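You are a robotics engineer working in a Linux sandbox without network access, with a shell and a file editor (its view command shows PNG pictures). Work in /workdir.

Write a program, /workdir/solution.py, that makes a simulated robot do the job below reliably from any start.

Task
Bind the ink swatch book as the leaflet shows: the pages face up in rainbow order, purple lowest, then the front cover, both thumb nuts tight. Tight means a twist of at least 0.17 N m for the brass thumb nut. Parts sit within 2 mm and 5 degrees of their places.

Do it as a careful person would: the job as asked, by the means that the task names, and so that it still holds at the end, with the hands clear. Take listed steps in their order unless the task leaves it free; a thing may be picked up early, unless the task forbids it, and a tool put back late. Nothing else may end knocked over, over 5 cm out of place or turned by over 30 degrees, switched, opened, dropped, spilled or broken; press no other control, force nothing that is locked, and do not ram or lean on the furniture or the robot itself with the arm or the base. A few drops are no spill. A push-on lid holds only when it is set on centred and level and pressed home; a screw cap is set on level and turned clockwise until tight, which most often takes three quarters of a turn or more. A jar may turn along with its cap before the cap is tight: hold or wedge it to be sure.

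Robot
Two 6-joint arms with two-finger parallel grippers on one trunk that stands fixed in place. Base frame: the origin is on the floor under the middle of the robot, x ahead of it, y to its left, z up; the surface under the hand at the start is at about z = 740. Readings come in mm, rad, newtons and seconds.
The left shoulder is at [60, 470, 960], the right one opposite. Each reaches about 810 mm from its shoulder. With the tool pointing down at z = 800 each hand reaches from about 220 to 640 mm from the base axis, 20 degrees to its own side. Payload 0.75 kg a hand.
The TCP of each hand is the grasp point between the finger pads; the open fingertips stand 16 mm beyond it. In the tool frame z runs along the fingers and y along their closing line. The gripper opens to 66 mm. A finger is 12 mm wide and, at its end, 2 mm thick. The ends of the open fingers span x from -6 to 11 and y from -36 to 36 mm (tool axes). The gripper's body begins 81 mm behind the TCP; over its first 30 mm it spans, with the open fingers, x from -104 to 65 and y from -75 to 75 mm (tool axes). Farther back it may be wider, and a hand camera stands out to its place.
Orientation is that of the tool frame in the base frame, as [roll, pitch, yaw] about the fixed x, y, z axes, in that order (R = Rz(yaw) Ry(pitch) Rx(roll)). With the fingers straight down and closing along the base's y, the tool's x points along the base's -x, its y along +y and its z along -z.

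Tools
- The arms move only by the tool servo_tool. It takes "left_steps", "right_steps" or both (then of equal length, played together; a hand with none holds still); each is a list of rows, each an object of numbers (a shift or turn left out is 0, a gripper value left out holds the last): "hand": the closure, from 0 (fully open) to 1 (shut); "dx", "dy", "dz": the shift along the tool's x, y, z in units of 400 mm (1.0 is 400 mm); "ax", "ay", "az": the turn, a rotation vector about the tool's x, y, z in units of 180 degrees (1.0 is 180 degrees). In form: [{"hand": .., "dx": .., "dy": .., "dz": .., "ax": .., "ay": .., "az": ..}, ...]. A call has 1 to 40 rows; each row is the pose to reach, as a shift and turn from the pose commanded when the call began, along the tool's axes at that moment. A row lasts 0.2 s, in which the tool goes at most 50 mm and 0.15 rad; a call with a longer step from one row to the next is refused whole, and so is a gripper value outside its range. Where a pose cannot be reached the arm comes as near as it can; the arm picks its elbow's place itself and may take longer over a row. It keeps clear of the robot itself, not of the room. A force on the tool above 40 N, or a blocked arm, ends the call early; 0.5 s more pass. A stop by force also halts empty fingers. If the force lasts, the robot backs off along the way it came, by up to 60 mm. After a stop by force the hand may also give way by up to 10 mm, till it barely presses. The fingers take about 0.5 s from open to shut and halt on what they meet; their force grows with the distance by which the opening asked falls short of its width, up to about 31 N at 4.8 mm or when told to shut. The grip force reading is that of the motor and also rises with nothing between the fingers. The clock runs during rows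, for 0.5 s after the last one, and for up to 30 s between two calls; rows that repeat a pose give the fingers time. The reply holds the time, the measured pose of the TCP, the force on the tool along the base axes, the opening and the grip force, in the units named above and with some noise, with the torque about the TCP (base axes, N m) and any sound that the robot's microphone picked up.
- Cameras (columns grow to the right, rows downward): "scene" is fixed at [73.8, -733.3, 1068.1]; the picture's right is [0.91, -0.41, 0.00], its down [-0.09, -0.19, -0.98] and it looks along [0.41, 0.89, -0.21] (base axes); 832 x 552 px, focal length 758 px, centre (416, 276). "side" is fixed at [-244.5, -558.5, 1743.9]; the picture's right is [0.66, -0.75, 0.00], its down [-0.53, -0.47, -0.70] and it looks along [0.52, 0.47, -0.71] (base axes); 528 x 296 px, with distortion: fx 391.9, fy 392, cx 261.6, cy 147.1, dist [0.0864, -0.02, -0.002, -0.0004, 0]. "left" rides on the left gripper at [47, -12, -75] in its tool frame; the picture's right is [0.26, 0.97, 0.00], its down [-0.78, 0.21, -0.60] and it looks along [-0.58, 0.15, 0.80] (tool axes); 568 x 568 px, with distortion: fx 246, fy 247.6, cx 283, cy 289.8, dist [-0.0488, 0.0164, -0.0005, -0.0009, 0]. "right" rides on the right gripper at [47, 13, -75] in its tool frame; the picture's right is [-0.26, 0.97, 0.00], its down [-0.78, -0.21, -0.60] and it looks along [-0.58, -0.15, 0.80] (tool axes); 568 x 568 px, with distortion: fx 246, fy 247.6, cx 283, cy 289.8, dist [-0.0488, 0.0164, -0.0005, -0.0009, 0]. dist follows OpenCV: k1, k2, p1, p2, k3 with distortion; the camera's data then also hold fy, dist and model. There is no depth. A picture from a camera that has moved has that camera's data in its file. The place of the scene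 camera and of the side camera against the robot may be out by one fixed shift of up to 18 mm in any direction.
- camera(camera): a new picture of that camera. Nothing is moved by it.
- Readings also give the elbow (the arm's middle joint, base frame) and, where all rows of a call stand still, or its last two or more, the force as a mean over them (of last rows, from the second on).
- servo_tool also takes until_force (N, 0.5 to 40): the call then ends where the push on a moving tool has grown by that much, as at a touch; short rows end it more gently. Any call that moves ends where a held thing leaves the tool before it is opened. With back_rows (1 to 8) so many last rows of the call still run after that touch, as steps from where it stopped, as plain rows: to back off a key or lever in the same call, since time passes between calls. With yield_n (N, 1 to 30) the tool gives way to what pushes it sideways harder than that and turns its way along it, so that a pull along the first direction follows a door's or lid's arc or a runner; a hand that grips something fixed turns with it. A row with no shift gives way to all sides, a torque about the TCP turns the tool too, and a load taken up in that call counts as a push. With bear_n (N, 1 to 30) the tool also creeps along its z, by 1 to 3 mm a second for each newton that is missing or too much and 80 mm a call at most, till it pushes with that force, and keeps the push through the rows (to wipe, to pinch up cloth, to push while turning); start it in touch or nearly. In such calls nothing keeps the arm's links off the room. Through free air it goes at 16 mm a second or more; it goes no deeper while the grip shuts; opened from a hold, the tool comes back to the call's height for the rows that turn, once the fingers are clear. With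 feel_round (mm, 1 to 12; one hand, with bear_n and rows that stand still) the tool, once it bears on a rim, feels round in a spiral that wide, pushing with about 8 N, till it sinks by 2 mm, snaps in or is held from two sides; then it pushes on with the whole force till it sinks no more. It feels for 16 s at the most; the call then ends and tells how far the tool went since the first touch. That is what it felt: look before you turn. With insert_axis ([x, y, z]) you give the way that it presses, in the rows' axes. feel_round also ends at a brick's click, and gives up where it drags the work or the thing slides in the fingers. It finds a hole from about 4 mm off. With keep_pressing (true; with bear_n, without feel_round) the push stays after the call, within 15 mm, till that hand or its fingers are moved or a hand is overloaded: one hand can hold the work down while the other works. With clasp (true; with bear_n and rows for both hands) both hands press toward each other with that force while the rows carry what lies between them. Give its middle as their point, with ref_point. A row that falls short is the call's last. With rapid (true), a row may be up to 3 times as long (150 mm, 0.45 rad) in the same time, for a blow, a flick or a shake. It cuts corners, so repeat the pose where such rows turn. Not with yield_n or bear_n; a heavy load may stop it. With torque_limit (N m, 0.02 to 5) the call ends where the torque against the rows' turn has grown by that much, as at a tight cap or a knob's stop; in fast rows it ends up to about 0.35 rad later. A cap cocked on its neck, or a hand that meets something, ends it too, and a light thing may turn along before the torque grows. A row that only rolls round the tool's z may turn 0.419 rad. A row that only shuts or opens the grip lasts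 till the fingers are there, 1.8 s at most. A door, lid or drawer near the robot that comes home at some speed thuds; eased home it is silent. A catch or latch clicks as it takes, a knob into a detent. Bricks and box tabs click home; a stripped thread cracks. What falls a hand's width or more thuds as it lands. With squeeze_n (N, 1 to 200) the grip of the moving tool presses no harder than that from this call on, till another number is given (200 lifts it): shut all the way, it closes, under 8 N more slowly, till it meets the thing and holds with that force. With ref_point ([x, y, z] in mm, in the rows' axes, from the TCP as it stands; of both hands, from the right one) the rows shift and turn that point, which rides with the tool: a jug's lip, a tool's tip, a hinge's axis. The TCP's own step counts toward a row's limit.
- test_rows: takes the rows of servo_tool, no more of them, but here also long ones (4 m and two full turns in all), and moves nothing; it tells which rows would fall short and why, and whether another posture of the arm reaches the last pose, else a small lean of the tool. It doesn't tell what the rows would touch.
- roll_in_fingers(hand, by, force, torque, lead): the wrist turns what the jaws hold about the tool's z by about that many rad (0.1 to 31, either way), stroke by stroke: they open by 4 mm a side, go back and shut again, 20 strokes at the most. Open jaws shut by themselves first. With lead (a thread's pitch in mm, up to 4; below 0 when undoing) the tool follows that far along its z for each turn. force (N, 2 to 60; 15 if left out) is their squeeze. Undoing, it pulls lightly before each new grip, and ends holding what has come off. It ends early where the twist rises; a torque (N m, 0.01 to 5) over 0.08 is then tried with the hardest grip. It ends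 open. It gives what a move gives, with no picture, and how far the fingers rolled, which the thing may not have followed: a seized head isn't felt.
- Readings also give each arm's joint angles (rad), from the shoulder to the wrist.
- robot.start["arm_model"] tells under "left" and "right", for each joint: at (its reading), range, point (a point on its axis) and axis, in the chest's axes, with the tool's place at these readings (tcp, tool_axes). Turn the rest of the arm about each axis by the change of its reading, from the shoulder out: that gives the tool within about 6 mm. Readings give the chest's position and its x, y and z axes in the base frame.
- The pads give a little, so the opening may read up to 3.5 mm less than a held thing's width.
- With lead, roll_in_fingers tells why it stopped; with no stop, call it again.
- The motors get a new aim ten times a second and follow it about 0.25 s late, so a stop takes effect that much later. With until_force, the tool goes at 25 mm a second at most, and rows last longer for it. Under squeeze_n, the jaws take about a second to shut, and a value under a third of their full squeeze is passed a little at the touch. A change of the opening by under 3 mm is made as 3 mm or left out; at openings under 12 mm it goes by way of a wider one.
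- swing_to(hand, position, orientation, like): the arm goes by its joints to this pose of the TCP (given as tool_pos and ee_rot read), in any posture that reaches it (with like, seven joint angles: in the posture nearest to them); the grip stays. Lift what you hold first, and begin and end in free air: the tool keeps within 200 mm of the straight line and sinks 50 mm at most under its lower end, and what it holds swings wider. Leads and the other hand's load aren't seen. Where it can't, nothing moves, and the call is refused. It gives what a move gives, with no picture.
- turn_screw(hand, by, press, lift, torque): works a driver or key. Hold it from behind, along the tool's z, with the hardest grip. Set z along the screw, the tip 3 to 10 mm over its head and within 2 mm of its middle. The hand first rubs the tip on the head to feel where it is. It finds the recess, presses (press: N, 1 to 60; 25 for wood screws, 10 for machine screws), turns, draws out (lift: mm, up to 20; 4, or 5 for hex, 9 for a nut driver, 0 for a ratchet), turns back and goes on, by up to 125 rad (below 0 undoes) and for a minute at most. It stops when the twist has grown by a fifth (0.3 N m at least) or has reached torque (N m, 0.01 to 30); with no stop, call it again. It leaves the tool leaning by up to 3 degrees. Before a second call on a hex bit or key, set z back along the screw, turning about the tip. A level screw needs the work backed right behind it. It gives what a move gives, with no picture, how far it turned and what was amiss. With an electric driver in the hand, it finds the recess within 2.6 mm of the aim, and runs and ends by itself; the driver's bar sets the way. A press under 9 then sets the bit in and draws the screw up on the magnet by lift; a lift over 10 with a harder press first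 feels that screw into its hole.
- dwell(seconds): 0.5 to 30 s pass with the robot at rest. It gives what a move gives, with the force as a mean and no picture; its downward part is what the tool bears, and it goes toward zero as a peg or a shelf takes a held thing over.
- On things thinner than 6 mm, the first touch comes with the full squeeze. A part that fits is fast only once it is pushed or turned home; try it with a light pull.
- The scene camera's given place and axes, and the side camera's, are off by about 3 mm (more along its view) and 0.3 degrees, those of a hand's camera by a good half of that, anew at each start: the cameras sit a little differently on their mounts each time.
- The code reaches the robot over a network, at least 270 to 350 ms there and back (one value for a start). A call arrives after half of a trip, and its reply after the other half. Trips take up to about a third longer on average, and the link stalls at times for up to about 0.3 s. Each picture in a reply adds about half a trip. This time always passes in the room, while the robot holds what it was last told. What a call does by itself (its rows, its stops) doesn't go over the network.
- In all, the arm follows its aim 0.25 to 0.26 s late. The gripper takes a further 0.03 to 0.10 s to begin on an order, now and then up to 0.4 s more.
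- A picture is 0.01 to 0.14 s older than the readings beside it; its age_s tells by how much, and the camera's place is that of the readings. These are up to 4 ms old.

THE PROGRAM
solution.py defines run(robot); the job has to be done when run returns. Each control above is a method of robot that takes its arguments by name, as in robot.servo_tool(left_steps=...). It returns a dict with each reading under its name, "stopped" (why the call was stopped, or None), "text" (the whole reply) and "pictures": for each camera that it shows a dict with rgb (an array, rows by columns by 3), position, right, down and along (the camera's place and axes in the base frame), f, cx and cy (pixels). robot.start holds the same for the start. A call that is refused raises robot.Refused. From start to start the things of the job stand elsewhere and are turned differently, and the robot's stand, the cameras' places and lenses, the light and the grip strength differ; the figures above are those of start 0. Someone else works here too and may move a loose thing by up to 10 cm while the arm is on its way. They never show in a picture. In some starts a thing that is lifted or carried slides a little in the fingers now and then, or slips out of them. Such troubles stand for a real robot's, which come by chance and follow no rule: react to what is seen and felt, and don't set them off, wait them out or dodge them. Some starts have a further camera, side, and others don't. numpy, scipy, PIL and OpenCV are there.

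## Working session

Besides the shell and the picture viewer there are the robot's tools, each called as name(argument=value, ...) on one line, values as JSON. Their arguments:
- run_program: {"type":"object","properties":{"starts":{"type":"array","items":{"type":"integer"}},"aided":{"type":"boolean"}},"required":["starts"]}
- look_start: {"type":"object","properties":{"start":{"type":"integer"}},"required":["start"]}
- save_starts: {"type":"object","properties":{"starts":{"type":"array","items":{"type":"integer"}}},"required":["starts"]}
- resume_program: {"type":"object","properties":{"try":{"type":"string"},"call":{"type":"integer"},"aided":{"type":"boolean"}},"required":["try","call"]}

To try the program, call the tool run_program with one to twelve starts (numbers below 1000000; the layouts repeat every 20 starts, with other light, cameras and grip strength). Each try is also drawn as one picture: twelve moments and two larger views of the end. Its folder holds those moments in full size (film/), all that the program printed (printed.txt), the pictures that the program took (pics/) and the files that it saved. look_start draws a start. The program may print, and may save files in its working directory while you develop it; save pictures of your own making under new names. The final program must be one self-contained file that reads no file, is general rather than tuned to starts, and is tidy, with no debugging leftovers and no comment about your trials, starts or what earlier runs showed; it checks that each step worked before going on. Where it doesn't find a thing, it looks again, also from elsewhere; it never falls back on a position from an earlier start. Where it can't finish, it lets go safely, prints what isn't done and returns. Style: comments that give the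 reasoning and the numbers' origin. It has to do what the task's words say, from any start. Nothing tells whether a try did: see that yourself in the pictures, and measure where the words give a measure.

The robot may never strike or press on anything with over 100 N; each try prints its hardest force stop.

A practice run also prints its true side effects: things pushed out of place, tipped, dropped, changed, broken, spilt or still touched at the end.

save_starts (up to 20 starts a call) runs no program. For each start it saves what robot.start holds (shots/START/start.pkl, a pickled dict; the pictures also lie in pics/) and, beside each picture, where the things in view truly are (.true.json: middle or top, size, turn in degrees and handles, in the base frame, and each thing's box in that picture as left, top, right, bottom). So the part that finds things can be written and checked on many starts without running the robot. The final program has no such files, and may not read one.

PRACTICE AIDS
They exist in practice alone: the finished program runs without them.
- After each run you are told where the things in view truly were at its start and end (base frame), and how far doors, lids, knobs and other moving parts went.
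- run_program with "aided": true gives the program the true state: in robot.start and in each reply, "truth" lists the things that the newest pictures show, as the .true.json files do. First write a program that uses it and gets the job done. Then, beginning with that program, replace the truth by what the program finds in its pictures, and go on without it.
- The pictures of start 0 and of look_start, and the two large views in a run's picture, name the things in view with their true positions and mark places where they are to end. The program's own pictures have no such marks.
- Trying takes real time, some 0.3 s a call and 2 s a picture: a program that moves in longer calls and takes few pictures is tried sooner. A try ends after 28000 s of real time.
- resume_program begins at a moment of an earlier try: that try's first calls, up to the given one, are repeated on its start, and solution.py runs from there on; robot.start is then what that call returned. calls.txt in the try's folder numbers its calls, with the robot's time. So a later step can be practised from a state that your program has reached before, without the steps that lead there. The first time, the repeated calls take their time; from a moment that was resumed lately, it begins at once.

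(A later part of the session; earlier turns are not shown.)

```bash
cd /workdir && ls && cat build.sh && wc -l dev/*.py && cat dev/a_vision.py
```

```text
__pycache__
build.sh
dev
pics
runs
shots
solution.py
start0
tmp
#!/bin/bash
cd /workdir
cat dev/a_vision.py dev/b_arm.py dev/c_job.py > tmp/clean.py
if [ "$1" = final ]; then cp tmp/clean.py solution.py; else cat tmp/clean.py dev/z_debug.py $1 > solution.py; fi
python3 -m py_compile solution.py && wc -l solution.py
   521 dev/a_vision.py
   319 dev/b_arm.py
   487 dev/c_job.py
   184 dev/core.py
    46 dev/det.py
    22 dev/e1.py
    16 dev/e2.py
    21 dev/e3.py
    36 dev/e4.py
    40 dev/e5.py
    29 dev/geo.py
    22 dev/kin.py
    39 dev/lib0.py
    28 dev/truthfit.py
    95 dev/vis.py
     5 dev/x1.py
    30 dev/x2.py
    27 dev/x3.py
    26 dev/x4.py
    52 dev/x5.py
    19 dev/xp.py
    79 dev/z_debug.py
  2143 total
"""Bind the ink swatch book: thread six pages and the cover on the posts, then screw on both nuts.

The hand cameras do all the measuring. Edge models of the parts are fitted to their pictures, and
the same fits calibrate the arms, whose readings are some degrees and millimetres off.
Units are mm, rad, N and N m; a pose is a 4 x 4 matrix.
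"""
from itertools import product, takewhile

import cv2
import numpy as np
from scipy.spatial.transform import Rotation

# ------------------------------------------------------------------------------------- the parts
# Sizes are measured from close pictures of the parts. Each frame lies in the middle of the part's
# top face, z up; for pages and book, x points to the bound edge and y runs along it.
ORDER = ('purple', 'blue', 'green', 'yellow', 'orange', 'red', 'cover')  # bottom to top
TAB = dict(zip(ORDER, (-52.5, -31.5, -10.5, 10.5, 31.5, 52.5, None)))    # y of the 18 x 8 index tab
TINT = dict(zip(ORDER, ((.48, .31, .61), (.25, .38, .65), (.42, .53, .27), (.94, .78, .24),
                        (.89, .50, .19), (.73, .25, .23), (.61, .48, .34))))  # RGB over label white
HALF_X, HALF_Y, THICK = 24., 63., 3.
HOLES = np.array([(14., 40., 0.), (14., -40., 0.)])
HOLE_R, POST_R, POST_H = 3.6, 2.9, 34.
SHANK_H, TAPER_H = 21., 31.7  # on a post: where its brass end begins, and where that starts to taper
LABEL = (-20.2, 4., -50., 50.)
NUT_R, NUT_H, KNURL_H, BOSS_R, BORE_R = 12.45, 14., 10., 7., 3.2  # a twelve-sided knurl on a round boss
NUT_WAIST = np.array([0., 0., -KNURL_H / 2])
PAGE_TOP, BOOK_TOP = 13., 15.  # over the board: a page on its rest, the back cover in its cradle
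BOARD_Z = 750.                 # a 10 mm board on the 740 mm table; a first guess only
UP = np.array([0., 0., 1.])
DEG = np.pi / 180


# -------------------------------------------------------------------------------------- geometry
def pose(p=(0, 0, 0), R=np.eye(3)):
    T = np.eye(4)
    T[:3, :3], T[:3, 3] = R, p
    return T


def rot(v):
    return cv2.Rodrigues(np.array(v, float))[0]


def rotvec(T):
    return Rotation.from_matrix(T[:3, :3]).as_rotvec()


def axes(x, y, z):
    """The rotation nearest to three rounded axes."""
    return Rotation.from_matrix(np.array([x, y, z]).T).as_matrix()


def inv(T):
    return pose(-T[:3, :3].T @ T[:3, 3], T[:3, :3].T)


def apply(T, P):
    return np.asarray(P, float) @ T[:3, :3].T + T[:3, 3]


def apply_all(T, P):
    """The points P under each of many poses."""
    return P @ np.swapaxes(T[..., :3, :3], -1, -2) + T[..., None, :3, 3]


def twist(v):
    return pose(v[:3], rot(v[3:]))


def turn_about(point, v):
    R = rot(v)
    return pose(point - R @ point, R)


def gap(A, B):
    """The shift and turn, in base axes, from pose B to pose A."""
    return np.r_[(A - B)[:3, 3], rotvec(A[:3, :3] @ B[:3, :3].T)]


def norm(v):
    return np.linalg.norm(v, axis=-1)


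def unit(v):
    return np.asarray(v, float) / (norm(v)[..., None] + 1e-12)


def raised(T, dz):
    return pose(UP * dz) @ T


def flat(p, yaw=0.):
    return pose(p, rot(UP * yaw))


def yaw_of(T):
    return np.arctan2(T[1, 0], T[0, 0])


def tilt_of(T):
    return np.arccos(np.clip(T[2, 2], -1, 1))


# -------------------------------------------------------------------------------------- pictures
class Picture:
    def __init__(self, shot):
        # A slight blur takes out the grain without moving edges.
        self.img = cv2.GaussianBlur(np.asarray(shot['rgb'], np.float32), (0, 0), 0.6)
        self.f = np.array([shot['f'], shot.get('fy', shot['f'])])
        self.c = np.array([shot['cx'], shot['cy']])
        self.dist = np.array(shot.get('dist', np.zeros(5)), float)
        self.given = pose(shot['position'], axes(shot['right'], shot['down'], shot['along']))
        self.free = np.ones(self.img.shape[:2], np.float32)  # 0 where the fingers block the view

    def project(self, P):
        """Pixels of points in the camera's frame; far outside for those it cannot see."""
        ahead = P[..., 2] > 5
        z = np.where(ahead, P[..., 2], 1.)
        x, y = P[..., 0] / z, P[..., 1] / z
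        r2 = x * x + y * y
        k1, k2, p1, p2, k3 = self.dist
        g = 1 + r2 * (k1 + r2 * (k2 + r2 * k3))
        uv = np.stack([x * g + 2 * p1 * x * y + p2 * (r2 + 2 * x * x),
                       y * g + 2 * p2 * x * y + p1 * (r2 + 2 * y * y)], -1)
        return np.where((ahead & (r2 < 4))[..., None], uv * self.f + self.c, -1000.)

    def rays(self, uv):
        K = np.array([[self.f[0], 0, self.c[0]], [0, self.f[1], self.c[1]], [0, 0, 1]])
        xy = cv2.undistortPoints(np.array(uv, float).reshape(-1, 1, 2), K, self.dist)[:, 0]
        return np.c_[xy, np.ones(len(xy))]

    def on_plane(self, camera, uv, z):
        """Where the rays through these pixels meet a level plane."""
        d = self.rays(uv) @ camera[:3, :3].T
        return camera[:3, 3] + d * ((z - camera[2, 3]) / np.minimum(d[:, 2:], -1e-3))

    def sample(self, uv, img=None):
        grid = np.asarray(uv, np.float32).reshape(len(uv), -1, 2)
        out = cv2.remap(self.img if img is None else img, grid, None, cv2.INTER_LINEAR)
        return out[:, 0] if uv.ndim == 2 else out

    def shows(self, uv):
        return self.sample(uv, self.free) > 0.99

    def colours(self, T, P):
        uv = self.project(apply(T, P))
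        return self.sample(uv)[self.shows(uv)]

    def mask_nut(self, T):
        """Leaves out what a nut at about this pose hides."""
        outline = np.vstack([ring(-UP * h, NUT_R + 1.5, ANY)[:, :3] for h in (-1, NUT_H)])
        uv = self.project(apply(T, outline))
        if uv.min() > -999:
            cv2.fillConvexPoly(self.free, cv2.convexHull(np.int32(uv)), 0)

    def mask_fingers(self, mount, opening):
        """Casts every other ray through the two tapered fingers, grown by a millimetre."""
        h, w = self.free.shape
        d = self.rays(np.mgrid[:w:2, :h:2].T) @ mount[:3, :3].T
        hit = np.zeros(len(d), bool)
        for back in np.arange(0., 78., 2.):
            reach = (TIP[2] + 1 - back - mount[2, 3]) / np.maximum(d[:, 2:], 1e-3)
            x, y = (mount[:2, 3] + d[:, :2] * reach).T
            side = np.abs(y) - opening / 2
            hit |= ((np.abs(x - TIP[0]) < TIP_HALF + 0.7 + 0.22 * back)
                    & (side > -0.7) & (side < 3.6 + 0.45 * back))
        hit = (hit | (d[:, 2] < 0.42)).reshape(-1, (w + 1) // 2).astype(np.uint8)
        self.free = 1. - np.float32(cv2.dilate(cv2.resize(hit, (w, h)), np.ones((3, 3))))


# ----------------------------------------------------------------------------------- edge models
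# A model has one row per edge point: place, tangent, direction into the part, kind of contrast.
# RIM is a top edge that only shows where the side face under it is turned away from the camera.
ANY, RIM, WHITE, DARK, BLACK, BRASS = range(6)
TIP, TIP_HALF = np.array([3.35, 0., 16.]), 4.75  # middle and half width of the fingers' ends


def line(a, b, kind, inward=None, step=2.5):
    a, b = np.array(a, float), np.array(b, float)
    length, along = norm(b - a), unit(b - a)
    at = np.linspace(1.5, length - 1.5, max(2, int(length / step)))  # corners are blurred
    rest = np.r_[along, np.cross(UP, along) if inward is None else inward, kind]
    return np.c_[a + at[:, None] * along, np.tile(rest, (len(at), 1))]


def ring(middle, radius, kind, n=16):
    a = np.arange(n) * 2 * np.pi / n
    out = np.c_[np.cos(a), np.sin(a), np.zeros(n)]
    return np.c_[middle + radius * out, np.cross(UP, out), -out, np.full(n, kind)]


def box(x0, x1, y0, y1, kind, step=2.5):
    c = [(x0, y0, 0), (x1, y0, 0), (x1, y1, 0), (x0, y1, 0)]
    return np.vstack([line(c[i - 1], c[i], kind, step=step) for i in range(4)])


def facing(E, eye):
    """Which of these edges have their outside toward the eye."""
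    return ((eye - E[:, :3]) * E[:, 6:9]).sum(1) < 0


def finger_edges():
    """The open fingers' outline: ends 66 mm apart, flanks that widen by 0.2 mm per mm."""
    return np.vstack([edge for s in (-1, 1) for edge in (
        line((-1.4, 33 * s, 16), (8.1, 33 * s, 16), BLACK, (0, 0, -1), 1.2),
        line((-1.4, 33 * s, 16), (-9., 33 * s, -20), BLACK, (1, 0, 0)),
        line((8.1, 35.9 * s, 16), (13.4, 44.5 * s, -8), BLACK, (-1, 0, 0)))])


def page_edges(name='cover'):
    rim = box(-HALF_X, HALF_X, -HALF_Y, HALF_Y, RIM)
    if TAB[name] is not None:
        rim = rim[(rim[:, 0] > 0.1 - HALF_X) | (np.abs(rim[:, 1] - TAB[name]) > 11)]
    return np.vstack([rim, box(*LABEL, WHITE)] + [ring(hole, HOLE_R, DARK) for hole in HOLES])


def post_edges(eye, foot, hole):
    """The flanks and far rim of a post, above the height foot. Its tapered tip adds no outline."""
    side = np.cross(UP, unit((eye - hole) * (1, 1, 0)))
    rim = ring(hole + UP * TAPER_H, POST_R, BRASS, 24)
    parts = ((foot, SHANK_H, ANY), (max(foot, SHANK_H), TAPER_H + 1.5, BRASS))
    return np.vstack([rim[~facing(rim, eye)]] + [
        line(hole + s * POST_R * side + UP * a, hole + s * POST_R * side + UP * b, kind, -s * side, 1.2)
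        for s in (-1, 1) for a, b, kind in parts if b > a + 3])


def book_edges(eye):
    """The posts, and the four pale cradle corners that lie flush round the bare back cover.

    The cover's own rim is left out: it hardly shows against the shaded board.
    """
    corner = np.array([(12.4, 63.5), (24.5, 63.5), (24.5, 51.3), (30.3, 51.3), (30.3, 69.2), (12.4, 69.2)])
    edges = [post_edges(eye, 0., hole) for hole in HOLES]
    for sx, sy in product((1, -1), repeat=2):
        c = np.c_[corner * (sx, sy), np.zeros(6)][::sx * sy]
        edges += [line(c[i - 1], c[i], WHITE, step=2.) for i in range(6)]
    return np.vstack(edges)


def nut_edges(eye):
    """The edges of knurl, boss and bore whose line of sight does not pass through the nut."""
    c = ring(UP * 0, NUT_R, ANY, 12)[:, :3]
    E = np.vstack([line(c[i - 1] - UP * h, c[i] - UP * h, ANY, step=2.) for i in range(12) for h in (0, KNURL_H)]
                  + [ring(-UP * h, r, ANY, 12) for h, r in ((0, BORE_R), (NUT_H, BORE_R), (NUT_H, BOSS_R))])
    P = E[:, None, :3] + unit(eye - E[:, None, :3]) * np.arange(1, 25)[:, None]
    radius = np.where(P[..., 2] > -KNURL_H, NUT_R - 0.3, BOSS_R)
    return E[~((np.abs(P[..., 2] + NUT_H / 2) < NUT_H / 2) & (norm(P[..., :2]) < radius)).any(1)]


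def blueness(rgb):
    """Under 0.4 for brass, lit or shaded; about 0.6 for the wood and the covers."""
    return rgb[..., 2] / (rgb[..., :2].mean(-1) + 1)


def contrast(outside, inside, kind):
    """The step across an edge, scaled to about grey levels."""
    step = inside - outside
    return np.select([kind == WHITE, kind == DARK, kind == BLACK, kind == BRASS],
                     [1.7 * (inside.min(-1) - outside.min(-1)), -step.sum(-1) / 1.7,
                      outside.max(-1) - inside.max(-1), step[..., 1] - step[..., 2]],
                     norm(step))


def find_edges(pic, T, E, reach):
    """Looks up to reach pixels across each model edge for the contrast that belongs there."""
    uv = pic.project(apply(T, E[:, :3]))
    along = unit(pic.project(apply(T, E[:, :3] + 0.2 * E[:, 3:6])) - uv)
    across = along[:, ::-1] * (-1, 1)
    inward = pic.project(apply(T, E[:, :3] + 0.2 * E[:, 6:9])) - uv
    across *= np.where((inward * across).sum(1) < 0, -1, 1)[:, None]
    at = np.arange(-reach - 1.5, reach + 1.6, 0.5)
    grid = uv[:, None] + at[:, None] * across[:, None]
    profile = sum(pic.sample(grid + k * along[:, None]) for k in (-1, 0, 1)) / 3
    G = contrast(profile[:, :-2], profile[:, 2:], E[:, 9:])
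    light = profile.max(2)  # the fingers stay under 105 of 255 in any light
    G *= (E[:, 9:] != BLACK) | (np.c_[light[:, 5:], light[:, -3:]] < 105)
    peaks = G[:, 1:-1] * (G[:, 1:-1] >= G[:, :-2]) * (G[:, 1:-1] > G[:, 2:])
    k = np.argmax(peaks * np.exp(-0.5 * (at[2:-2] / reach) ** 2), 1)
    rows = np.arange(len(E))
    a, b, c = (G[rows, k + i] for i in range(3))
    offset = at[k + 2] + 0.25 * np.clip((a - c) / np.minimum(a - 2 * b + c, -1e-6), -1, 1)
    eye = inv(T)[:3, 3]
    seen = pic.shows(grid[:, [0, len(at) // 2, -1]]).all(1)
    seen &= (E[:, 9] != RIM) | (((eye - E[:, :3]) * E[:, 6:9]).sum(1) > -0.08 * eye[2])
    weight = np.minimum(b / 20, 1) * (seen & (peaks[rows, k] > 5))  # 5 grey levels is just grain
    return uv + offset[:, None] * across, across, weight, seen


class Fit:
    """The pose T (model to camera) that lays a model's edges on the picture's.

    The search narrows in each round, and far hits count less and less. sigma says how far the
    pose may stray from the guess, along and about the model's axes.
    """
    FREE = (1e3, 1e3, 1e3, .15, .15, 1.)

    def __init__(self, pic, guess, E, reaches=(7, 5, 3, 2, 2), sigma=FREE):
        T, prior = guess, np.diag(np.array(sigma) ** -2.)

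        def miss(T):
            return ((hit - pic.project(apply(T, E[:, :3]))) * across).sum(1)

        for reach in reaches:
            hit, across, weight, seen = find_edges(pic, T, E, reach)
            for _ in range(3):
                r = miss(T)
                J = np.stack([(r - miss(T @ twist(e))) / e.sum()
                              for e in np.diag([.01] * 3 + [1e-4] * 3)], 1)
                w = 4 * weight / (1 + (4 * r / reach) ** 2) ** 2  # a clear edge is good to 0.5 px
                w *= np.abs(J).max(1) < 1e5
                back = inv(T) @ guess
                H = J.T @ (J * w[:, None]) + prior
                T = T @ twist(np.linalg.solve(H, J.T @ (w * r) + prior @ np.r_[back[:3, 3], rotvec(back)]))
        self.T, self.cov = T, np.linalg.inv(H)
        self.matched = (weight > 0) & (np.abs(miss(T)) < 0.8)
        self.seen = seen.sum()
        self.share = self.matched.sum() / max(self.seen, 1)


def sweep(pic, T, E, shifts, width):
    """How well a model fits at each of many shifts, by the contrast width mm to either side."""
    uv = [pic.project(apply(T, shifts[:, None] + E[:, :3] + s * width * E[:, 6:9])) for s in (-1, 1)]
    score = np.clip(contrast(pic.sample(uv[0]), pic.sample(uv[1]), E[:, 9]) / 25, -1, 1)
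    return (score * pic.shows(uv[0]) * pic.shows(uv[1])).mean(1)


def lattice(*ranges):
    return np.array(list(product(*ranges)), float)


# ----------------------------------------------------------------------------- finding the parts
MARGIN = np.r_[lattice((-14, -4, 6), (-56.5, 56.5), [0]), lattice([14], range(-28, 29, 14), [0])]


def blobs(mask, smallest):
    contours, tree = cv2.findContours(np.uint8(mask), cv2.RETR_CCOMP, cv2.CHAIN_APPROX_SIMPLE)
    return [cv2.convexHull(c)[:, 0].astype(np.float32) for i, c in enumerate(contours)
            if tree[0, i, 3] < 0 and cv2.contourArea(c) > smallest]


def corners(hull):
    """Drops a hull's least corners until four are left; None unless they keep most of its area."""
    P = hull
    while len(P) > 4:
        a, b = np.roll(P, 1, 0) - P, np.roll(P, -1, 0) - P
        P = np.delete(P, np.argmin(np.abs(a[:, 0] * b[:, 1] - a[:, 1] * b[:, 0])), 0)
    return P if len(P) == 4 and cv2.contourArea(P) > 0.85 * cv2.contourArea(hull) else None


def label_guesses(pic, camera, level):
    """Page poses from white 24 x 100 patches in a plain margin, best first, for any brightness."""
    white, guesses = pic.img.min(2), []
    for threshold in range(60, 250, 15):
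        for quad in map(corners, blobs(white > threshold, 100)):
            if quad is None:
                continue
            P = pic.on_plane(camera, quad, level)
            sides = np.roll(P, -1, 0) - P
            short, long = sorted([(sides[0] - sides[2]) / 2, (sides[1] - sides[3]) / 2], key=norm)
            aspect = norm(long) / max(norm(short), 1)
            if not (70 < norm(long) < 150 and 2.8 < aspect < 6.2):
                continue
            middle = camera[:3, 3] + (P.mean(0) - camera[:3, 3]) * 100 / norm(long)
            for s in (1, -1):  # the wide margin tells which way round the page lies
                T = inv(camera) @ flat(middle, np.arctan2(-s * long[0], s * long[1])) @ pose((8.1, 0, 0))
                margin = pic.sample(pic.project(apply(T, MARGIN)))
                spread = np.median(np.abs(margin[6:] - np.median(margin[:6], 0)).max(1))
                if spread < 35 and np.median(margin.min(1)) < threshold:
                    guesses.append((spread + 10 * abs(aspect - 4.13), T))
    return [T for _, T in sorted(guesses, key=lambda g: g[0])]


def label_white(pic, T):
    c = pic.colours(T, lattice((-17, -8, 1), range(-46, 47, 4), [0]))
    return np.median(c[c.min(1) >= np.percentile(c.min(1), 70)], 0)  # skips the printed leaves


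def page_name(pic, fit):
    """Names a well fitted page by its margin's hue; the nearest two hues are 0.18 apart."""
    margin = pic.colours(fit.T, MARGIN)
    if fit.share < 0.7 or fit.seen < 100 or len(margin) < 3:
        return None
    error = norm(unit(np.median(margin, 0) / label_white(pic, fit.T)) - unit(list(TINT.values())))
    return ORDER[np.argmin(error)] if error.min() < 0.13 else None


def find_pages(pic, camera, board):
    found, tried = {}, []
    for T in label_guesses(pic, camera, board + PAGE_TOP):
        sight = unit(apply(T, (-8, 0, 0)))
        if (any(norm(sight - unit(apply(f.T, (-8, 0, 0)))) < 0.03 for f in found.values())
                or sum(norm(sight - s) < 0.02 and T[:3, 0] @ x > 0 for s, x in tried) > 1):
            continue
        tried.append((sight, T[:3, 0]))
        fit = Fit(pic, T, page_edges())
        name = page_name(pic, fit)
        if name is None or abs((camera @ fit.T)[2, 3] - board - 20) > 50:
            continue
        # The leaflet's drawings fit the model too, but they lie on white paper.
        around = pic.colours(fit.T, box(-36, 36, -75, 75, ANY, 6)[:, :3]) / label_white(pic, fit.T)
        if np.mean(around.min(1) > 0.85) < 0.2 and (name not in found or fit.share > found[name].share):
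            found[name] = fit
    return found


def track_page(pic, guess, name):
    """Fits a page that should be within about 8 mm of a guess; None if it is not."""
    E = page_edges(name)
    for wide in (False, True):
        if wide:
            shifts = lattice(range(-6, 7, 2), range(-12, 13, 2), range(-6, 7, 3))
            guess = guess @ pose(shifts[np.argmax(sweep(pic, guess, E[::2], shifts, 1.3))])
        fit = Fit(pic, guess, E, (12, 8, 5, 3, 2, 2))
        if page_name(pic, fit) == name:
            return fit
    return None


def track_book(pic, guess):
    E = book_edges(inv(guess)[:3, 3])
    shifts = lattice(np.arange(-6, 7, 1.5), np.arange(-6, 7, 1.5), range(-6, 7, 3))
    guess = guess @ pose(shifts[np.argmax(sweep(pic, guess, E, shifts, 1.3))])
    fit = Fit(pic, guess, E, (4, 3, 2, 2), (1e3, 1e3, 5., .01, .01, 1.))
    return fit if fit.share > 0.65 and fit.seen > 130 else None


def track_posts(pic, page, height):
    """The book under a fitted page: the posts stand within the 0.6 mm play of its holes.

    The posts' lowest 4 mm stand against the dark holes and are left out.
    """
    guess = page.T @ pose(-UP * height)
    E = np.vstack([post_edges(inv(guess)[:3, 3], height + 4, hole) for hole in HOLES])
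    fit = Fit(pic, guess, E, (3, 2, 2), (.6, .6, .05, .001, .001, .005))
    fit.cov += page.cov
    return fit


def find_book(pic, camera, board, middle):
    """Sweeps an upright post over the board, then fits the book to pairs of them 80 mm apart."""
    spots = lattice(range(-150, 151, 2), range(-150, 151, 2), [0])
    origin = inv(camera) @ pose((*middle, board + BOOK_TOP))
    eye = inv(origin)[:3, 3]
    side = 6 * np.cross(UP, unit((eye - spots) * (1, 1, 0)))[:, None]
    axis = spots[:, None] + np.outer(np.linspace(2, POST_H - 2, 7), UP)
    blue = np.where(pic.free > 0, blueness(pic.img), 0)
    left, post, right = (pic.sample(pic.project(apply(origin, axis + s * side)), blue) for s in (-1, 0, 1))
    score = (np.clip(np.minimum(left, right) - post, 0, 0.3) * (post > 0)).mean(1)
    posts = []
    while len(posts) < 6 and score.max() > 0.08:
        posts.append(spots[score.argmax()])
        score[norm(spots - posts[-1]) < 12] = 0
    fits = []
    for a, b in product(posts, repeat=2):
        if abs(norm(a - b) - 80) < 12:
            guess = flat((a + b) / 2, np.arctan2(b[0] - a[0], a[1] - b[1])) @ pose((-HOLES[0, 0], 0, 0))
            fits.append(track_book(pic, origin @ guess))
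    return max(filter(None, fits), key=lambda f: f.share, default=None)


def track_nut(pic, guess, span=6., depth=4., tilt=.02):
    """Fits a nut within span mm sideways, depth mm along its axis and about tilt rad of a guess."""
    side = np.arange(-span, span + .1, 0.75)
    shifts = lattice(side, side, np.linspace(-depth, depth, 5))
    guess = guess @ pose(shifts[np.argmax(sweep(pic, guess, nut_edges(inv(guess)[:3, 3]), shifts, 0.8))])
    fit = max((Fit(pic, T, nut_edges(inv(T)[:3, 3]), (3, 2.5, 2, 2), (5., 5., depth, tilt, tilt, .2))
               for T in (guess, guess @ flat(UP * 0, 15 * DEG))), key=lambda f: f.share)
    fit.T = fit.T @ flat(UP * 0, -yaw_of(inv(guess) @ fit.T))  # only the fit cares where the corners are
    body = pic.colours(fit.T, ring(NUT_WAIST, 8., ANY)[:, :3])
    brass = len(body) > 4 and np.median(blueness(body)) < 0.5
    return fit if brass and fit.share > 0.7 and fit.seen > 30 else None


# A nut that has fallen may lie any way: upright first, then upside down, askew or on its rim.
LIES = [rot(UP * turn * DEG) @ rot((0, tilt * DEG, 0))
        for tilt, step in ((0, 360), (180, 360), (30, 60), (90, 30), (60, 45), (120, 45), (150, 60))
        for turn in range(0, 360, step)]


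def nut_at(pic, camera, waist):
    """The best fitting lie of a nut at about this place, or None."""
    best = None
    for R in LIES:
        fit = track_nut(pic, inv(camera) @ pose(waist, R) @ pose(-NUT_WAIST), 3., 4., .1)
        fit = fit and track_nut(pic, fit.T, 0.75, 1., .1)  # once more: other edges show in the fitted lie
        if fit and fit.share > (best.share if best else 0.8):
            best = fit
            if fit.share > 0.9:
                break
    return best


def find_nuts(pic, camera, book):
    """Brass reflects hardly any blue: fits a nut to each such patch on or just before the board.

    From any side a nut is 25 to 27 mm across, which tells its distance.
    """
    blue, found, tried = blueness(pic.img), [], []
    for threshold in np.arange(0.2, 0.55, 0.08):
        for hull in blobs(blue < threshold, 80):
            rays = unit(pic.rays(hull))
            across = norm(rays[:, None] - rays)
            a, b = np.unravel_index(across.argmax(), across.shape)
            waist = apply(camera, unit(rays[a] + rays[b]) * 26 / across.max())
            x, y, z = waist - book  # the leaflet, with its drawings of nuts, stands behind the board
            if -250 < x < 140 and abs(y) < 300 and -35 < z < 45 and all(norm(waist - w) > 4 for w in tried):
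                tried.append(waist)
                if all(norm(waist - apply(camera @ f.T, NUT_WAIST)) > 20 for f in found):
                    found += filter(None, [nut_at(pic, camera, waist)])
    return found


def track_held(pic, mount, held, name):
    """Fits a part in the fingers, where it may have slid, or tipped about their closing line."""
    fits = []
    for tip in (0, 8, -8, 16, -16, 24, -24, 34, -34):
        guess = inv(mount) @ turn_about(TIP - 4 * UP, (0, tip * DEG, 0)) @ held
        fits.append(track_nut(pic, guess, 4., 3.) if name == 'nut' else track_page(pic, guess, name))
        if fits[-1] and fits[-1].share > 0.8:
            break
    return max(filter(None, fits), key=lambda f: f.share, default=None)
```

```bash
cd /workdir && cat dev/b_arm.py
```

```text
# -------------------------------------------------------------------------------------- the arms
JOINTS = [0, 1, 3, 4, 5, 6]         # the third of the seven angles read is a dummy
WRIST = np.array([0., 0., -199.7])  # where the three wrist axes meet in the arm model
STRETCH, REACH = 606., 596.         # shoulder to wrist: with a straight elbow, and as far as is steady
LOWEST = 10 * DEG                   # the upper arm's least slope: its joint stops at 8.7 degrees
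OPENING = 66.
# The command a joint swallows when it reverses: twice its friction over its stiffness.
PLAY = np.array([.007, .034, .017, .012, .014, .014])
BACK_OFF = 15.  # the run-up of an approach
TOUCH = 8.      # friction alone shows as up to 3 N of upward force after an approach


class Trouble(Exception):
    """A step has failed."""


def jacobian(lines, point):
    """How a point moves and turns with turns about lines, each given as direction and place."""
    return np.c_[np.cross(lines[:, 0], point - lines[:, 1]), lines[:, 0]].T


def lowest_tip(T, opening):
    ends = lattice((-TIP_HALF, TIP_HALF), (-opening / 2 - 2, opening / 2 + 2), [0]) + TIP
    return apply(T, ends)[:, 2].min()


class Arm:
    """Moves one arm by its joints. All poses are true ones unless they are called read."""

    def __init__(self, robot, side):
        self.robot, self.side = robot, side
        model = robot.start['arm_model'][side]
        chest = pose(robot.start['chest position'], axes(*robot.start['chest axes']))
        self.q0, self.range = np.array(model['at'])[JOINTS], np.array(model['range'])[JOINTS]
        self.T0 = chest @ pose(model['tcp'], axes(*model['tool_axes']))
        self.points = apply(chest, np.array(model['point'])[JOINTS])
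        self.axes = unit(np.array(model['axis'])[JOINTS] @ chest[:3, :3].T)
        # The model is rounded; the last joint has to be a pure roll about the tool's z.
        self.sense = np.sign(self.axes[5] @ self.T0[:3, 2])
        self.axes[5], self.points[5] = self.sense * self.T0[:3, 2], self.T0[:3, 3]
        # Found by the map: six joint offsets, shift and tilt at the shoulder, turn of the camera.
        self.error = np.zeros(15)
        self.lag = np.zeros(6)  # command less reading, at the end of an approach
        self.take(robot.start)
        self.aim = self.q.copy()
        # The camera sits a few mm off its given place, so it is placed by its view of the fingers.
        self.first = Picture(robot.start['pictures'][side])
        given = inv(self.read) @ self.first.given
        self.fitted_mount = inv(Fit(self.first, inv(given), finger_edges(), (14, 8, 4, 2, 2),
                                    (2.5, 2.5, 3., .003, .003, .003)).T)
        self.first.mask_fingers(self.fitted_mount, self.width)

    # Kinematics
    def chain(self, q):
        """The model's tool pose and the lines of its joints."""
        T, lines = np.eye(4), []
        for axis, point, angle in zip(self.axes, self.points, q - self.q0):
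            lines.append((T[:3, :3] @ axis, apply(T, point)))
            T = T @ turn_about(point, axis * angle)
        return T @ self.T0, np.array(lines)

    def solve(self, T, q):
        """The model's joint angles for a pose, by damped Newton steps from q."""
        scale = np.array([1, 1, 1, 200, 200, 200.])
        for _ in range(80):
            now, lines = self.chain(q)
            miss, J = scale * gap(T, now), scale[:, None] * jacobian(lines, now[:3, 3])
            if norm(miss) < 1e-3:
                break
            step = np.linalg.solve(J.T @ J + np.eye(6), J.T @ miss)
            q = q + step * min(1, 0.25 / np.abs(step).max())
            q[2] = max(q[2], 0.3)  # the elbow must not pass through straight, at 0.2
        return (q + np.pi) % (2 * np.pi) - np.pi

    def base(self):
        return pose(self.error[6:9]) @ turn_about(self.points[1], self.error[9:12])

    def shoulder(self):
        return self.points[1] + self.error[6:9]

    def mount(self):
        return pose(R=rot(self.error[12:])) @ self.fitted_mount

    def tool(self):
        return self.base() @ self.chain(self.q + self.error[:6])[0]

    def camera(self):
        return self.tool() @ self.mount()

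    def joints(self, T):
        """The angles that the joints read when the tool is at T."""
        q = self.solve(inv(self.base()) @ T, self.q + self.error[:6]) - self.error[:6]
        return np.clip(q, *self.range.T)

    def heading(self, point):
        x, y, _ = self.shoulder() - point
        return np.arctan2(y, x)

    def spare(self, T):
        """How much farther from the shoulder the wrist could be than it is at these tool poses."""
        out = T[..., :3, 3] + T[..., :3, :3] @ WRIST - self.shoulder()
        bend = LOWEST - self.error[1] - np.arcsin(unit(out)[..., 2])
        return np.minimum(REACH, STRETCH * np.cos(np.maximum(bend, 0))) - norm(out)

    def effort(self, T):
        """Rates tool poses: best with the arm bent and the camera on the shoulder's side."""
        back = self.shoulder() - T[..., :3, 3] - T[..., :3, :3] @ WRIST
        square = (unit(back[..., :2]) * unit(T[..., :2, 0])).sum(-1)
        spare = self.spare(T)
        return np.where((spare > 1) & (square > -0.9),  # the roll joint ends at 3.05 rad
                        0.2 * (1 - square) + np.maximum(1 - spare / 18, 0) ** 2, np.inf)

    def leaned(self, T, pivot, axis=None, spare=0.):
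        """T, turned about a pivot just far enough toward the shoulder to come within reach."""
        if axis is None:
            axis = unit(np.cross(apply(T, WRIST) - pivot, self.shoulder() - pivot))
        for _ in range(8):
            rate = unit(apply(T, WRIST) - self.shoulder()) @ np.cross(axis, apply(T, WRIST) - pivot)
            T = turn_about(pivot, axis * np.clip(min(self.spare(T) - spare, 0) / rate, -.15, .15)) @ T
        return T

    # Moving
    def take(self, reply):
        """Keeps a reply's readings; the pose is read more finely than the joint angles."""
        def reading(name):
            return np.array(reply[f'{self.side}_{name}'], float)
        self.read = pose(reading('tool_pos'), Rotation.from_euler('xyz', reading('ee_rot')).as_matrix())
        self.q = self.solve(self.read, reading('joint angles')[JOINTS])
        self.width, self.force, self.moment = map(reading, ('gripper_width', 'ft_force', 'moment'))

    def rows_to(self, a, b):
        """Joint angles from a to b in steps that a row may take: 50 mm, 0.15 rad, 0.419 of roll."""
        if np.array_equal(a[:5], b[:5]):
            rows = abs(b - a)[5] / 0.4
        else:
            way = [self.chain(q)[0] for q in np.linspace(a, b, 7)]
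            steps = np.array([gap(A, B) for A, B in zip(way, way[1:])])
            rows = 6 * max(norm(steps[:, :3]).max() / 42, norm(steps[:, 3:]).max() / 0.13)
        return list(np.linspace(a, b, int(rows) + 2)[1:])

    def play(self, path, opening=None, **options):
        """Commands a path of joint angles; returns why it was stopped, or None."""
        path = [q for a, b in zip([self.aim, *path], path) for q in self.rows_to(a, b)]
        hand = {} if opening is None else {'hand': 1 - opening / OPENING}
        while path:
            origin = inv(self.chain(self.aim)[0])
            steps = list(takewhile(lambda S: norm(rotvec(S)) < 2.7,  # less than half a turn in a call
                                   (origin @ self.chain(q)[0] for q in path[:40])))
            rows = [dict(zip(('dx', 'dy', 'dz', 'ax', 'ay', 'az'),
                             np.r_[S[:3, 3] / 400, rotvec(S) / np.pi].round(8).tolist()), **hand)
                    for S in steps]
            reply = self.robot.servo_tool(**{self.side + '_steps': rows}, **options)
            self.take(reply)
            if reply['stopped']:
                self.aim = self.q.copy()  # after a stop the command is the measured pose
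                return reply['stopped']
            self.aim, path = path[len(steps) - 1], path[len(steps):]
        return None

    def move(self, path):
        """A path through free air: any stop means a touch, or a part lost from the fingers."""
        stopped = self.play(path)
        if stopped:
            raise Trouble(f'the {self.side} arm stopped: {stopped}')

    def ascent(self, level):
        """A path straight up to a level, if that is higher. It first takes up the joints' play."""
        high = raised(self.tool(), level - self.tool()[2, 3])
        if level < self.tool()[2, 3] + 3:
            return []
        step = self.joints(self.leaned(high, high[:3, 3])) - self.q
        start = self.q + self.lag + PLAY * np.sign(step) * (np.abs(step) > 0.004)
        return [start + step * f for f in (0, .1, .3, .6, 1, 1)]

    def approach(self, T, tolerance=np.inf, points=(TIP,), onward=np.zeros(6)):
        """Comes down on T until these points of the tool miss their places by under tolerance.

        Friction holds each joint off its command, but by the same angle whenever it arrives from
        the same side. So the run is repeated with that lag added. Each joint arrives the way it
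        is to go on: as given by onward, or else straight down. It then follows without delay.
        """
        q = self.joints(T)
        tool, lines = self.chain(q)
        back = np.linalg.solve(jacobian(lines, tool[:3, 3]), np.r_[BACK_OFF * UP, 0, 0, 0])
        free = (np.abs(back) < 0.004) & (np.abs(onward) > 0.004)
        kick = 1.4 * PLAY * np.where(free, -np.sign(onward), np.sign(back + 0.002))
        for run in range(10):
            self.move(self.ascent(T[2, 3] + BACK_OFF) + [q + self.lag + back * b + kick * k for b, k in (
                (1, 1), (1, 1), (1, .5), (1, .1), (.6, 0), (.3, 0), (0, 0), (0, 0))])
            if self.force[2] > TOUCH:
                raise Trouble(f'the {self.side} hand has met something')
            miss = norm((apply(self.tool(), points) - apply(T, points)) * (1, 1, 0.4)).max()
            # Landings scatter by about a millimetre, so a small miss is mostly chance.
            self.lag += np.clip(q - self.q, -0.04, 0.04) * np.clip(miss / 3, 0.3, 1)
            if miss < tolerance * (1 + run / 5):
                return
        raise Trouble(f'the {self.side} arm stays {miss:.1f} mm off its aim')

    def lower(self, depth):
        """Goes on straight down after an approach, and once more if friction holds it short."""
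        level = self.tool()[2, 3] - depth
        for _ in range(2):
            step = self.joints(raised(self.tool(), -depth)) - self.q
            self.move([self.aim + step * f for f in (*np.linspace(0, 1, int(abs(depth) / 3) + 2)[1:], 1)])
            depth = self.tool()[2, 3] - level
            if depth < 1.5:
                break

    def shut(self, squeeze):
        self.play([self.aim] * 2, 0., squeeze_n=squeeze)

    def open(self, opening=OPENING):
        self.play([self.aim], opening)

    def rest(self, seconds):
        self.take(self.robot.dwell(seconds=seconds))

    def picture(self):
        self.rest(0.5)  # pictures are older than readings: come to rest
        pic = Picture(self.robot.camera(camera=self.side)['pictures'][self.side])
        pic.mask_fingers(self.mount(), self.width)
        return pic


# --------------------------------------------------------------------------------------- the map
class Map:
    """Where the parts lie, solved together with the errors of both arms.

    A part at rest is a level mark: x, y, z and yaw. Seen from several postures, the marks tell
    each arm's joint offsets, and with them the tool's place to a few tenths of a millimetre.
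    """
    SPREAD = np.r_[[.05] * 6, [3.] * 3, [.005] * 3, [.003] * 3]  # of Arm.error, from the data sheet
    NOISE = np.diag(np.r_[[.3] * 3, [.003] * 3] ** 2)            # beyond a fit's own, at 120 mm

    def __init__(self, arms):
        self.arms = arms
        self.marks, self.sightings = [], []
        self.index, self.latest = {}, {}  # by name: the mark in force, and the pose last seen
        self.board, self.heights = BOARD_Z, {}  # by mark, where known: its height over the board
        self.prior = []
        for arm in arms:  # however the joints are off, the TCP is within about 8 mm of its reading
            J = jacobian(arm.chain(arm.q)[1], arm.read[:3, 3])[:3]
            self.prior.append(np.diag(self.SPREAD ** -2) + np.pad(J.T @ J / 8 ** 2, (0, 9)))

    def mark(self, i):
        return flat(self.marks[i][:3], self.marks[i][3])

    def place(self, name):
        return self.latest[name] if tilt_of(self.latest[name]) > 4 * DEG else self.mark(self.index[name])

    def forget(self, name):
        self.index.pop(name, None)

    def add(self, arm, fits):
        """Enters the fits of one picture. A part off its mark by 3 % of its distance has been moved."""
        entries = {}
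        self.sightings.append((arm, arm.q, entries))
        fresh = [name for name in fits if name not in self.index]
        for again in (False, True):
            for name in fresh:
                T = arm.camera() @ fits[name].T
                self.index[name] = len(self.marks)
                self.marks.append(np.r_[T[:3, 3], yaw_of(T)])
            entries.update({name: (self.index[name], fit) for name, fit in fits.items()})
            if fits and (fresh or not again):
                self.settle()
            self.latest.update({name: arm.camera() @ fit.T for name, fit in fits.items()})
            misses = {name: gap(self.latest[name], self.mark(self.index[name])) for name in fits}
            fresh = [name for name, miss in misses.items()
                     if norm(miss * (1, 1, 1, 0, 0, 50)) > 0.03 * norm(fits[name].T[:3, 3])]

    def fix_height(self, name, height):
        if self.index[name] not in self.heights:
            self.heights[self.index[name]] = height
            self.settle()

    def settle(self):
        for _ in range(8):
            if self.improve() < 0.1:
                break

    def improve(self):
        """One robust Gauss-Newton step for all unknowns; returns how far it moved the marks."""
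        size = 30 + 4 * len(self.marks) + 1  # the last one is the board's level
        H, g = np.eye(size) * 1e-9, np.zeros(size)
        H[-1, -1], g[-1] = 10. ** -2, (BOARD_Z - self.board) / 10 ** 2
        for i, height in self.heights.items():
            miss, J = self.marks[i][2] - self.board - height, np.zeros(size)
            J[[30 + 4 * i + 2, -1]] = 1, -1
            weight = 1 / (0.3 ** 2 + miss ** 2 / 12)
            H += weight * np.outer(J, J)
            g -= weight * J * miss
        for k, arm in enumerate(self.arms):
            own = slice(15 * k, 15 * k + 15)
            H[own, own] += self.prior[k]
            g[own] -= self.prior[k] @ arm.error
        for arm, q, entries in self.sightings:
            tool, lines = arm.chain(q + arm.error[:6])
            lines = np.r_[lines, [(axis, arm.points[1]) for axis in np.eye(3)],
                          [(axis, tool[:3, 3]) for axis in tool[:3, :3].T]]
            camera = arm.base() @ tool @ arm.mount()
            for i, fit in entries.values():
                seen = camera @ fit.T
                miss, turn = gap(seen, self.mark(i)), np.kron(np.eye(2), seen[:3, :3])
                W = np.linalg.inv(turn @ fit.cov @ turn.T + self.NOISE * (norm(fit.T[:3, 3]) / 120) ** 4)
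                W /= 1 + miss @ W @ miss / 12  # wrong fits and moved parts count for little
                J = jacobian(lines, seen[:3, 3])
                J = np.c_[J[:, :6], np.eye(6)[:, :3], J[:, 6:], -np.eye(6)[:, [0, 1, 2, 5]]]
                at = np.r_[15 * self.arms.index(arm) + np.arange(15), 30 + 4 * i + np.arange(4)]
                H[np.ix_(at, at)] += J.T @ W @ J
                g[at] -= J.T @ W @ miss
        step = np.linalg.solve(H, g)
        for arm, change in zip(self.arms, step[:30].reshape(2, 15)):
            arm.error += change
        self.marks = list(self.marks + step[30:-1].reshape(-1, 4))
        self.board += step[-1]
        return np.abs(step[30:]).max()
```

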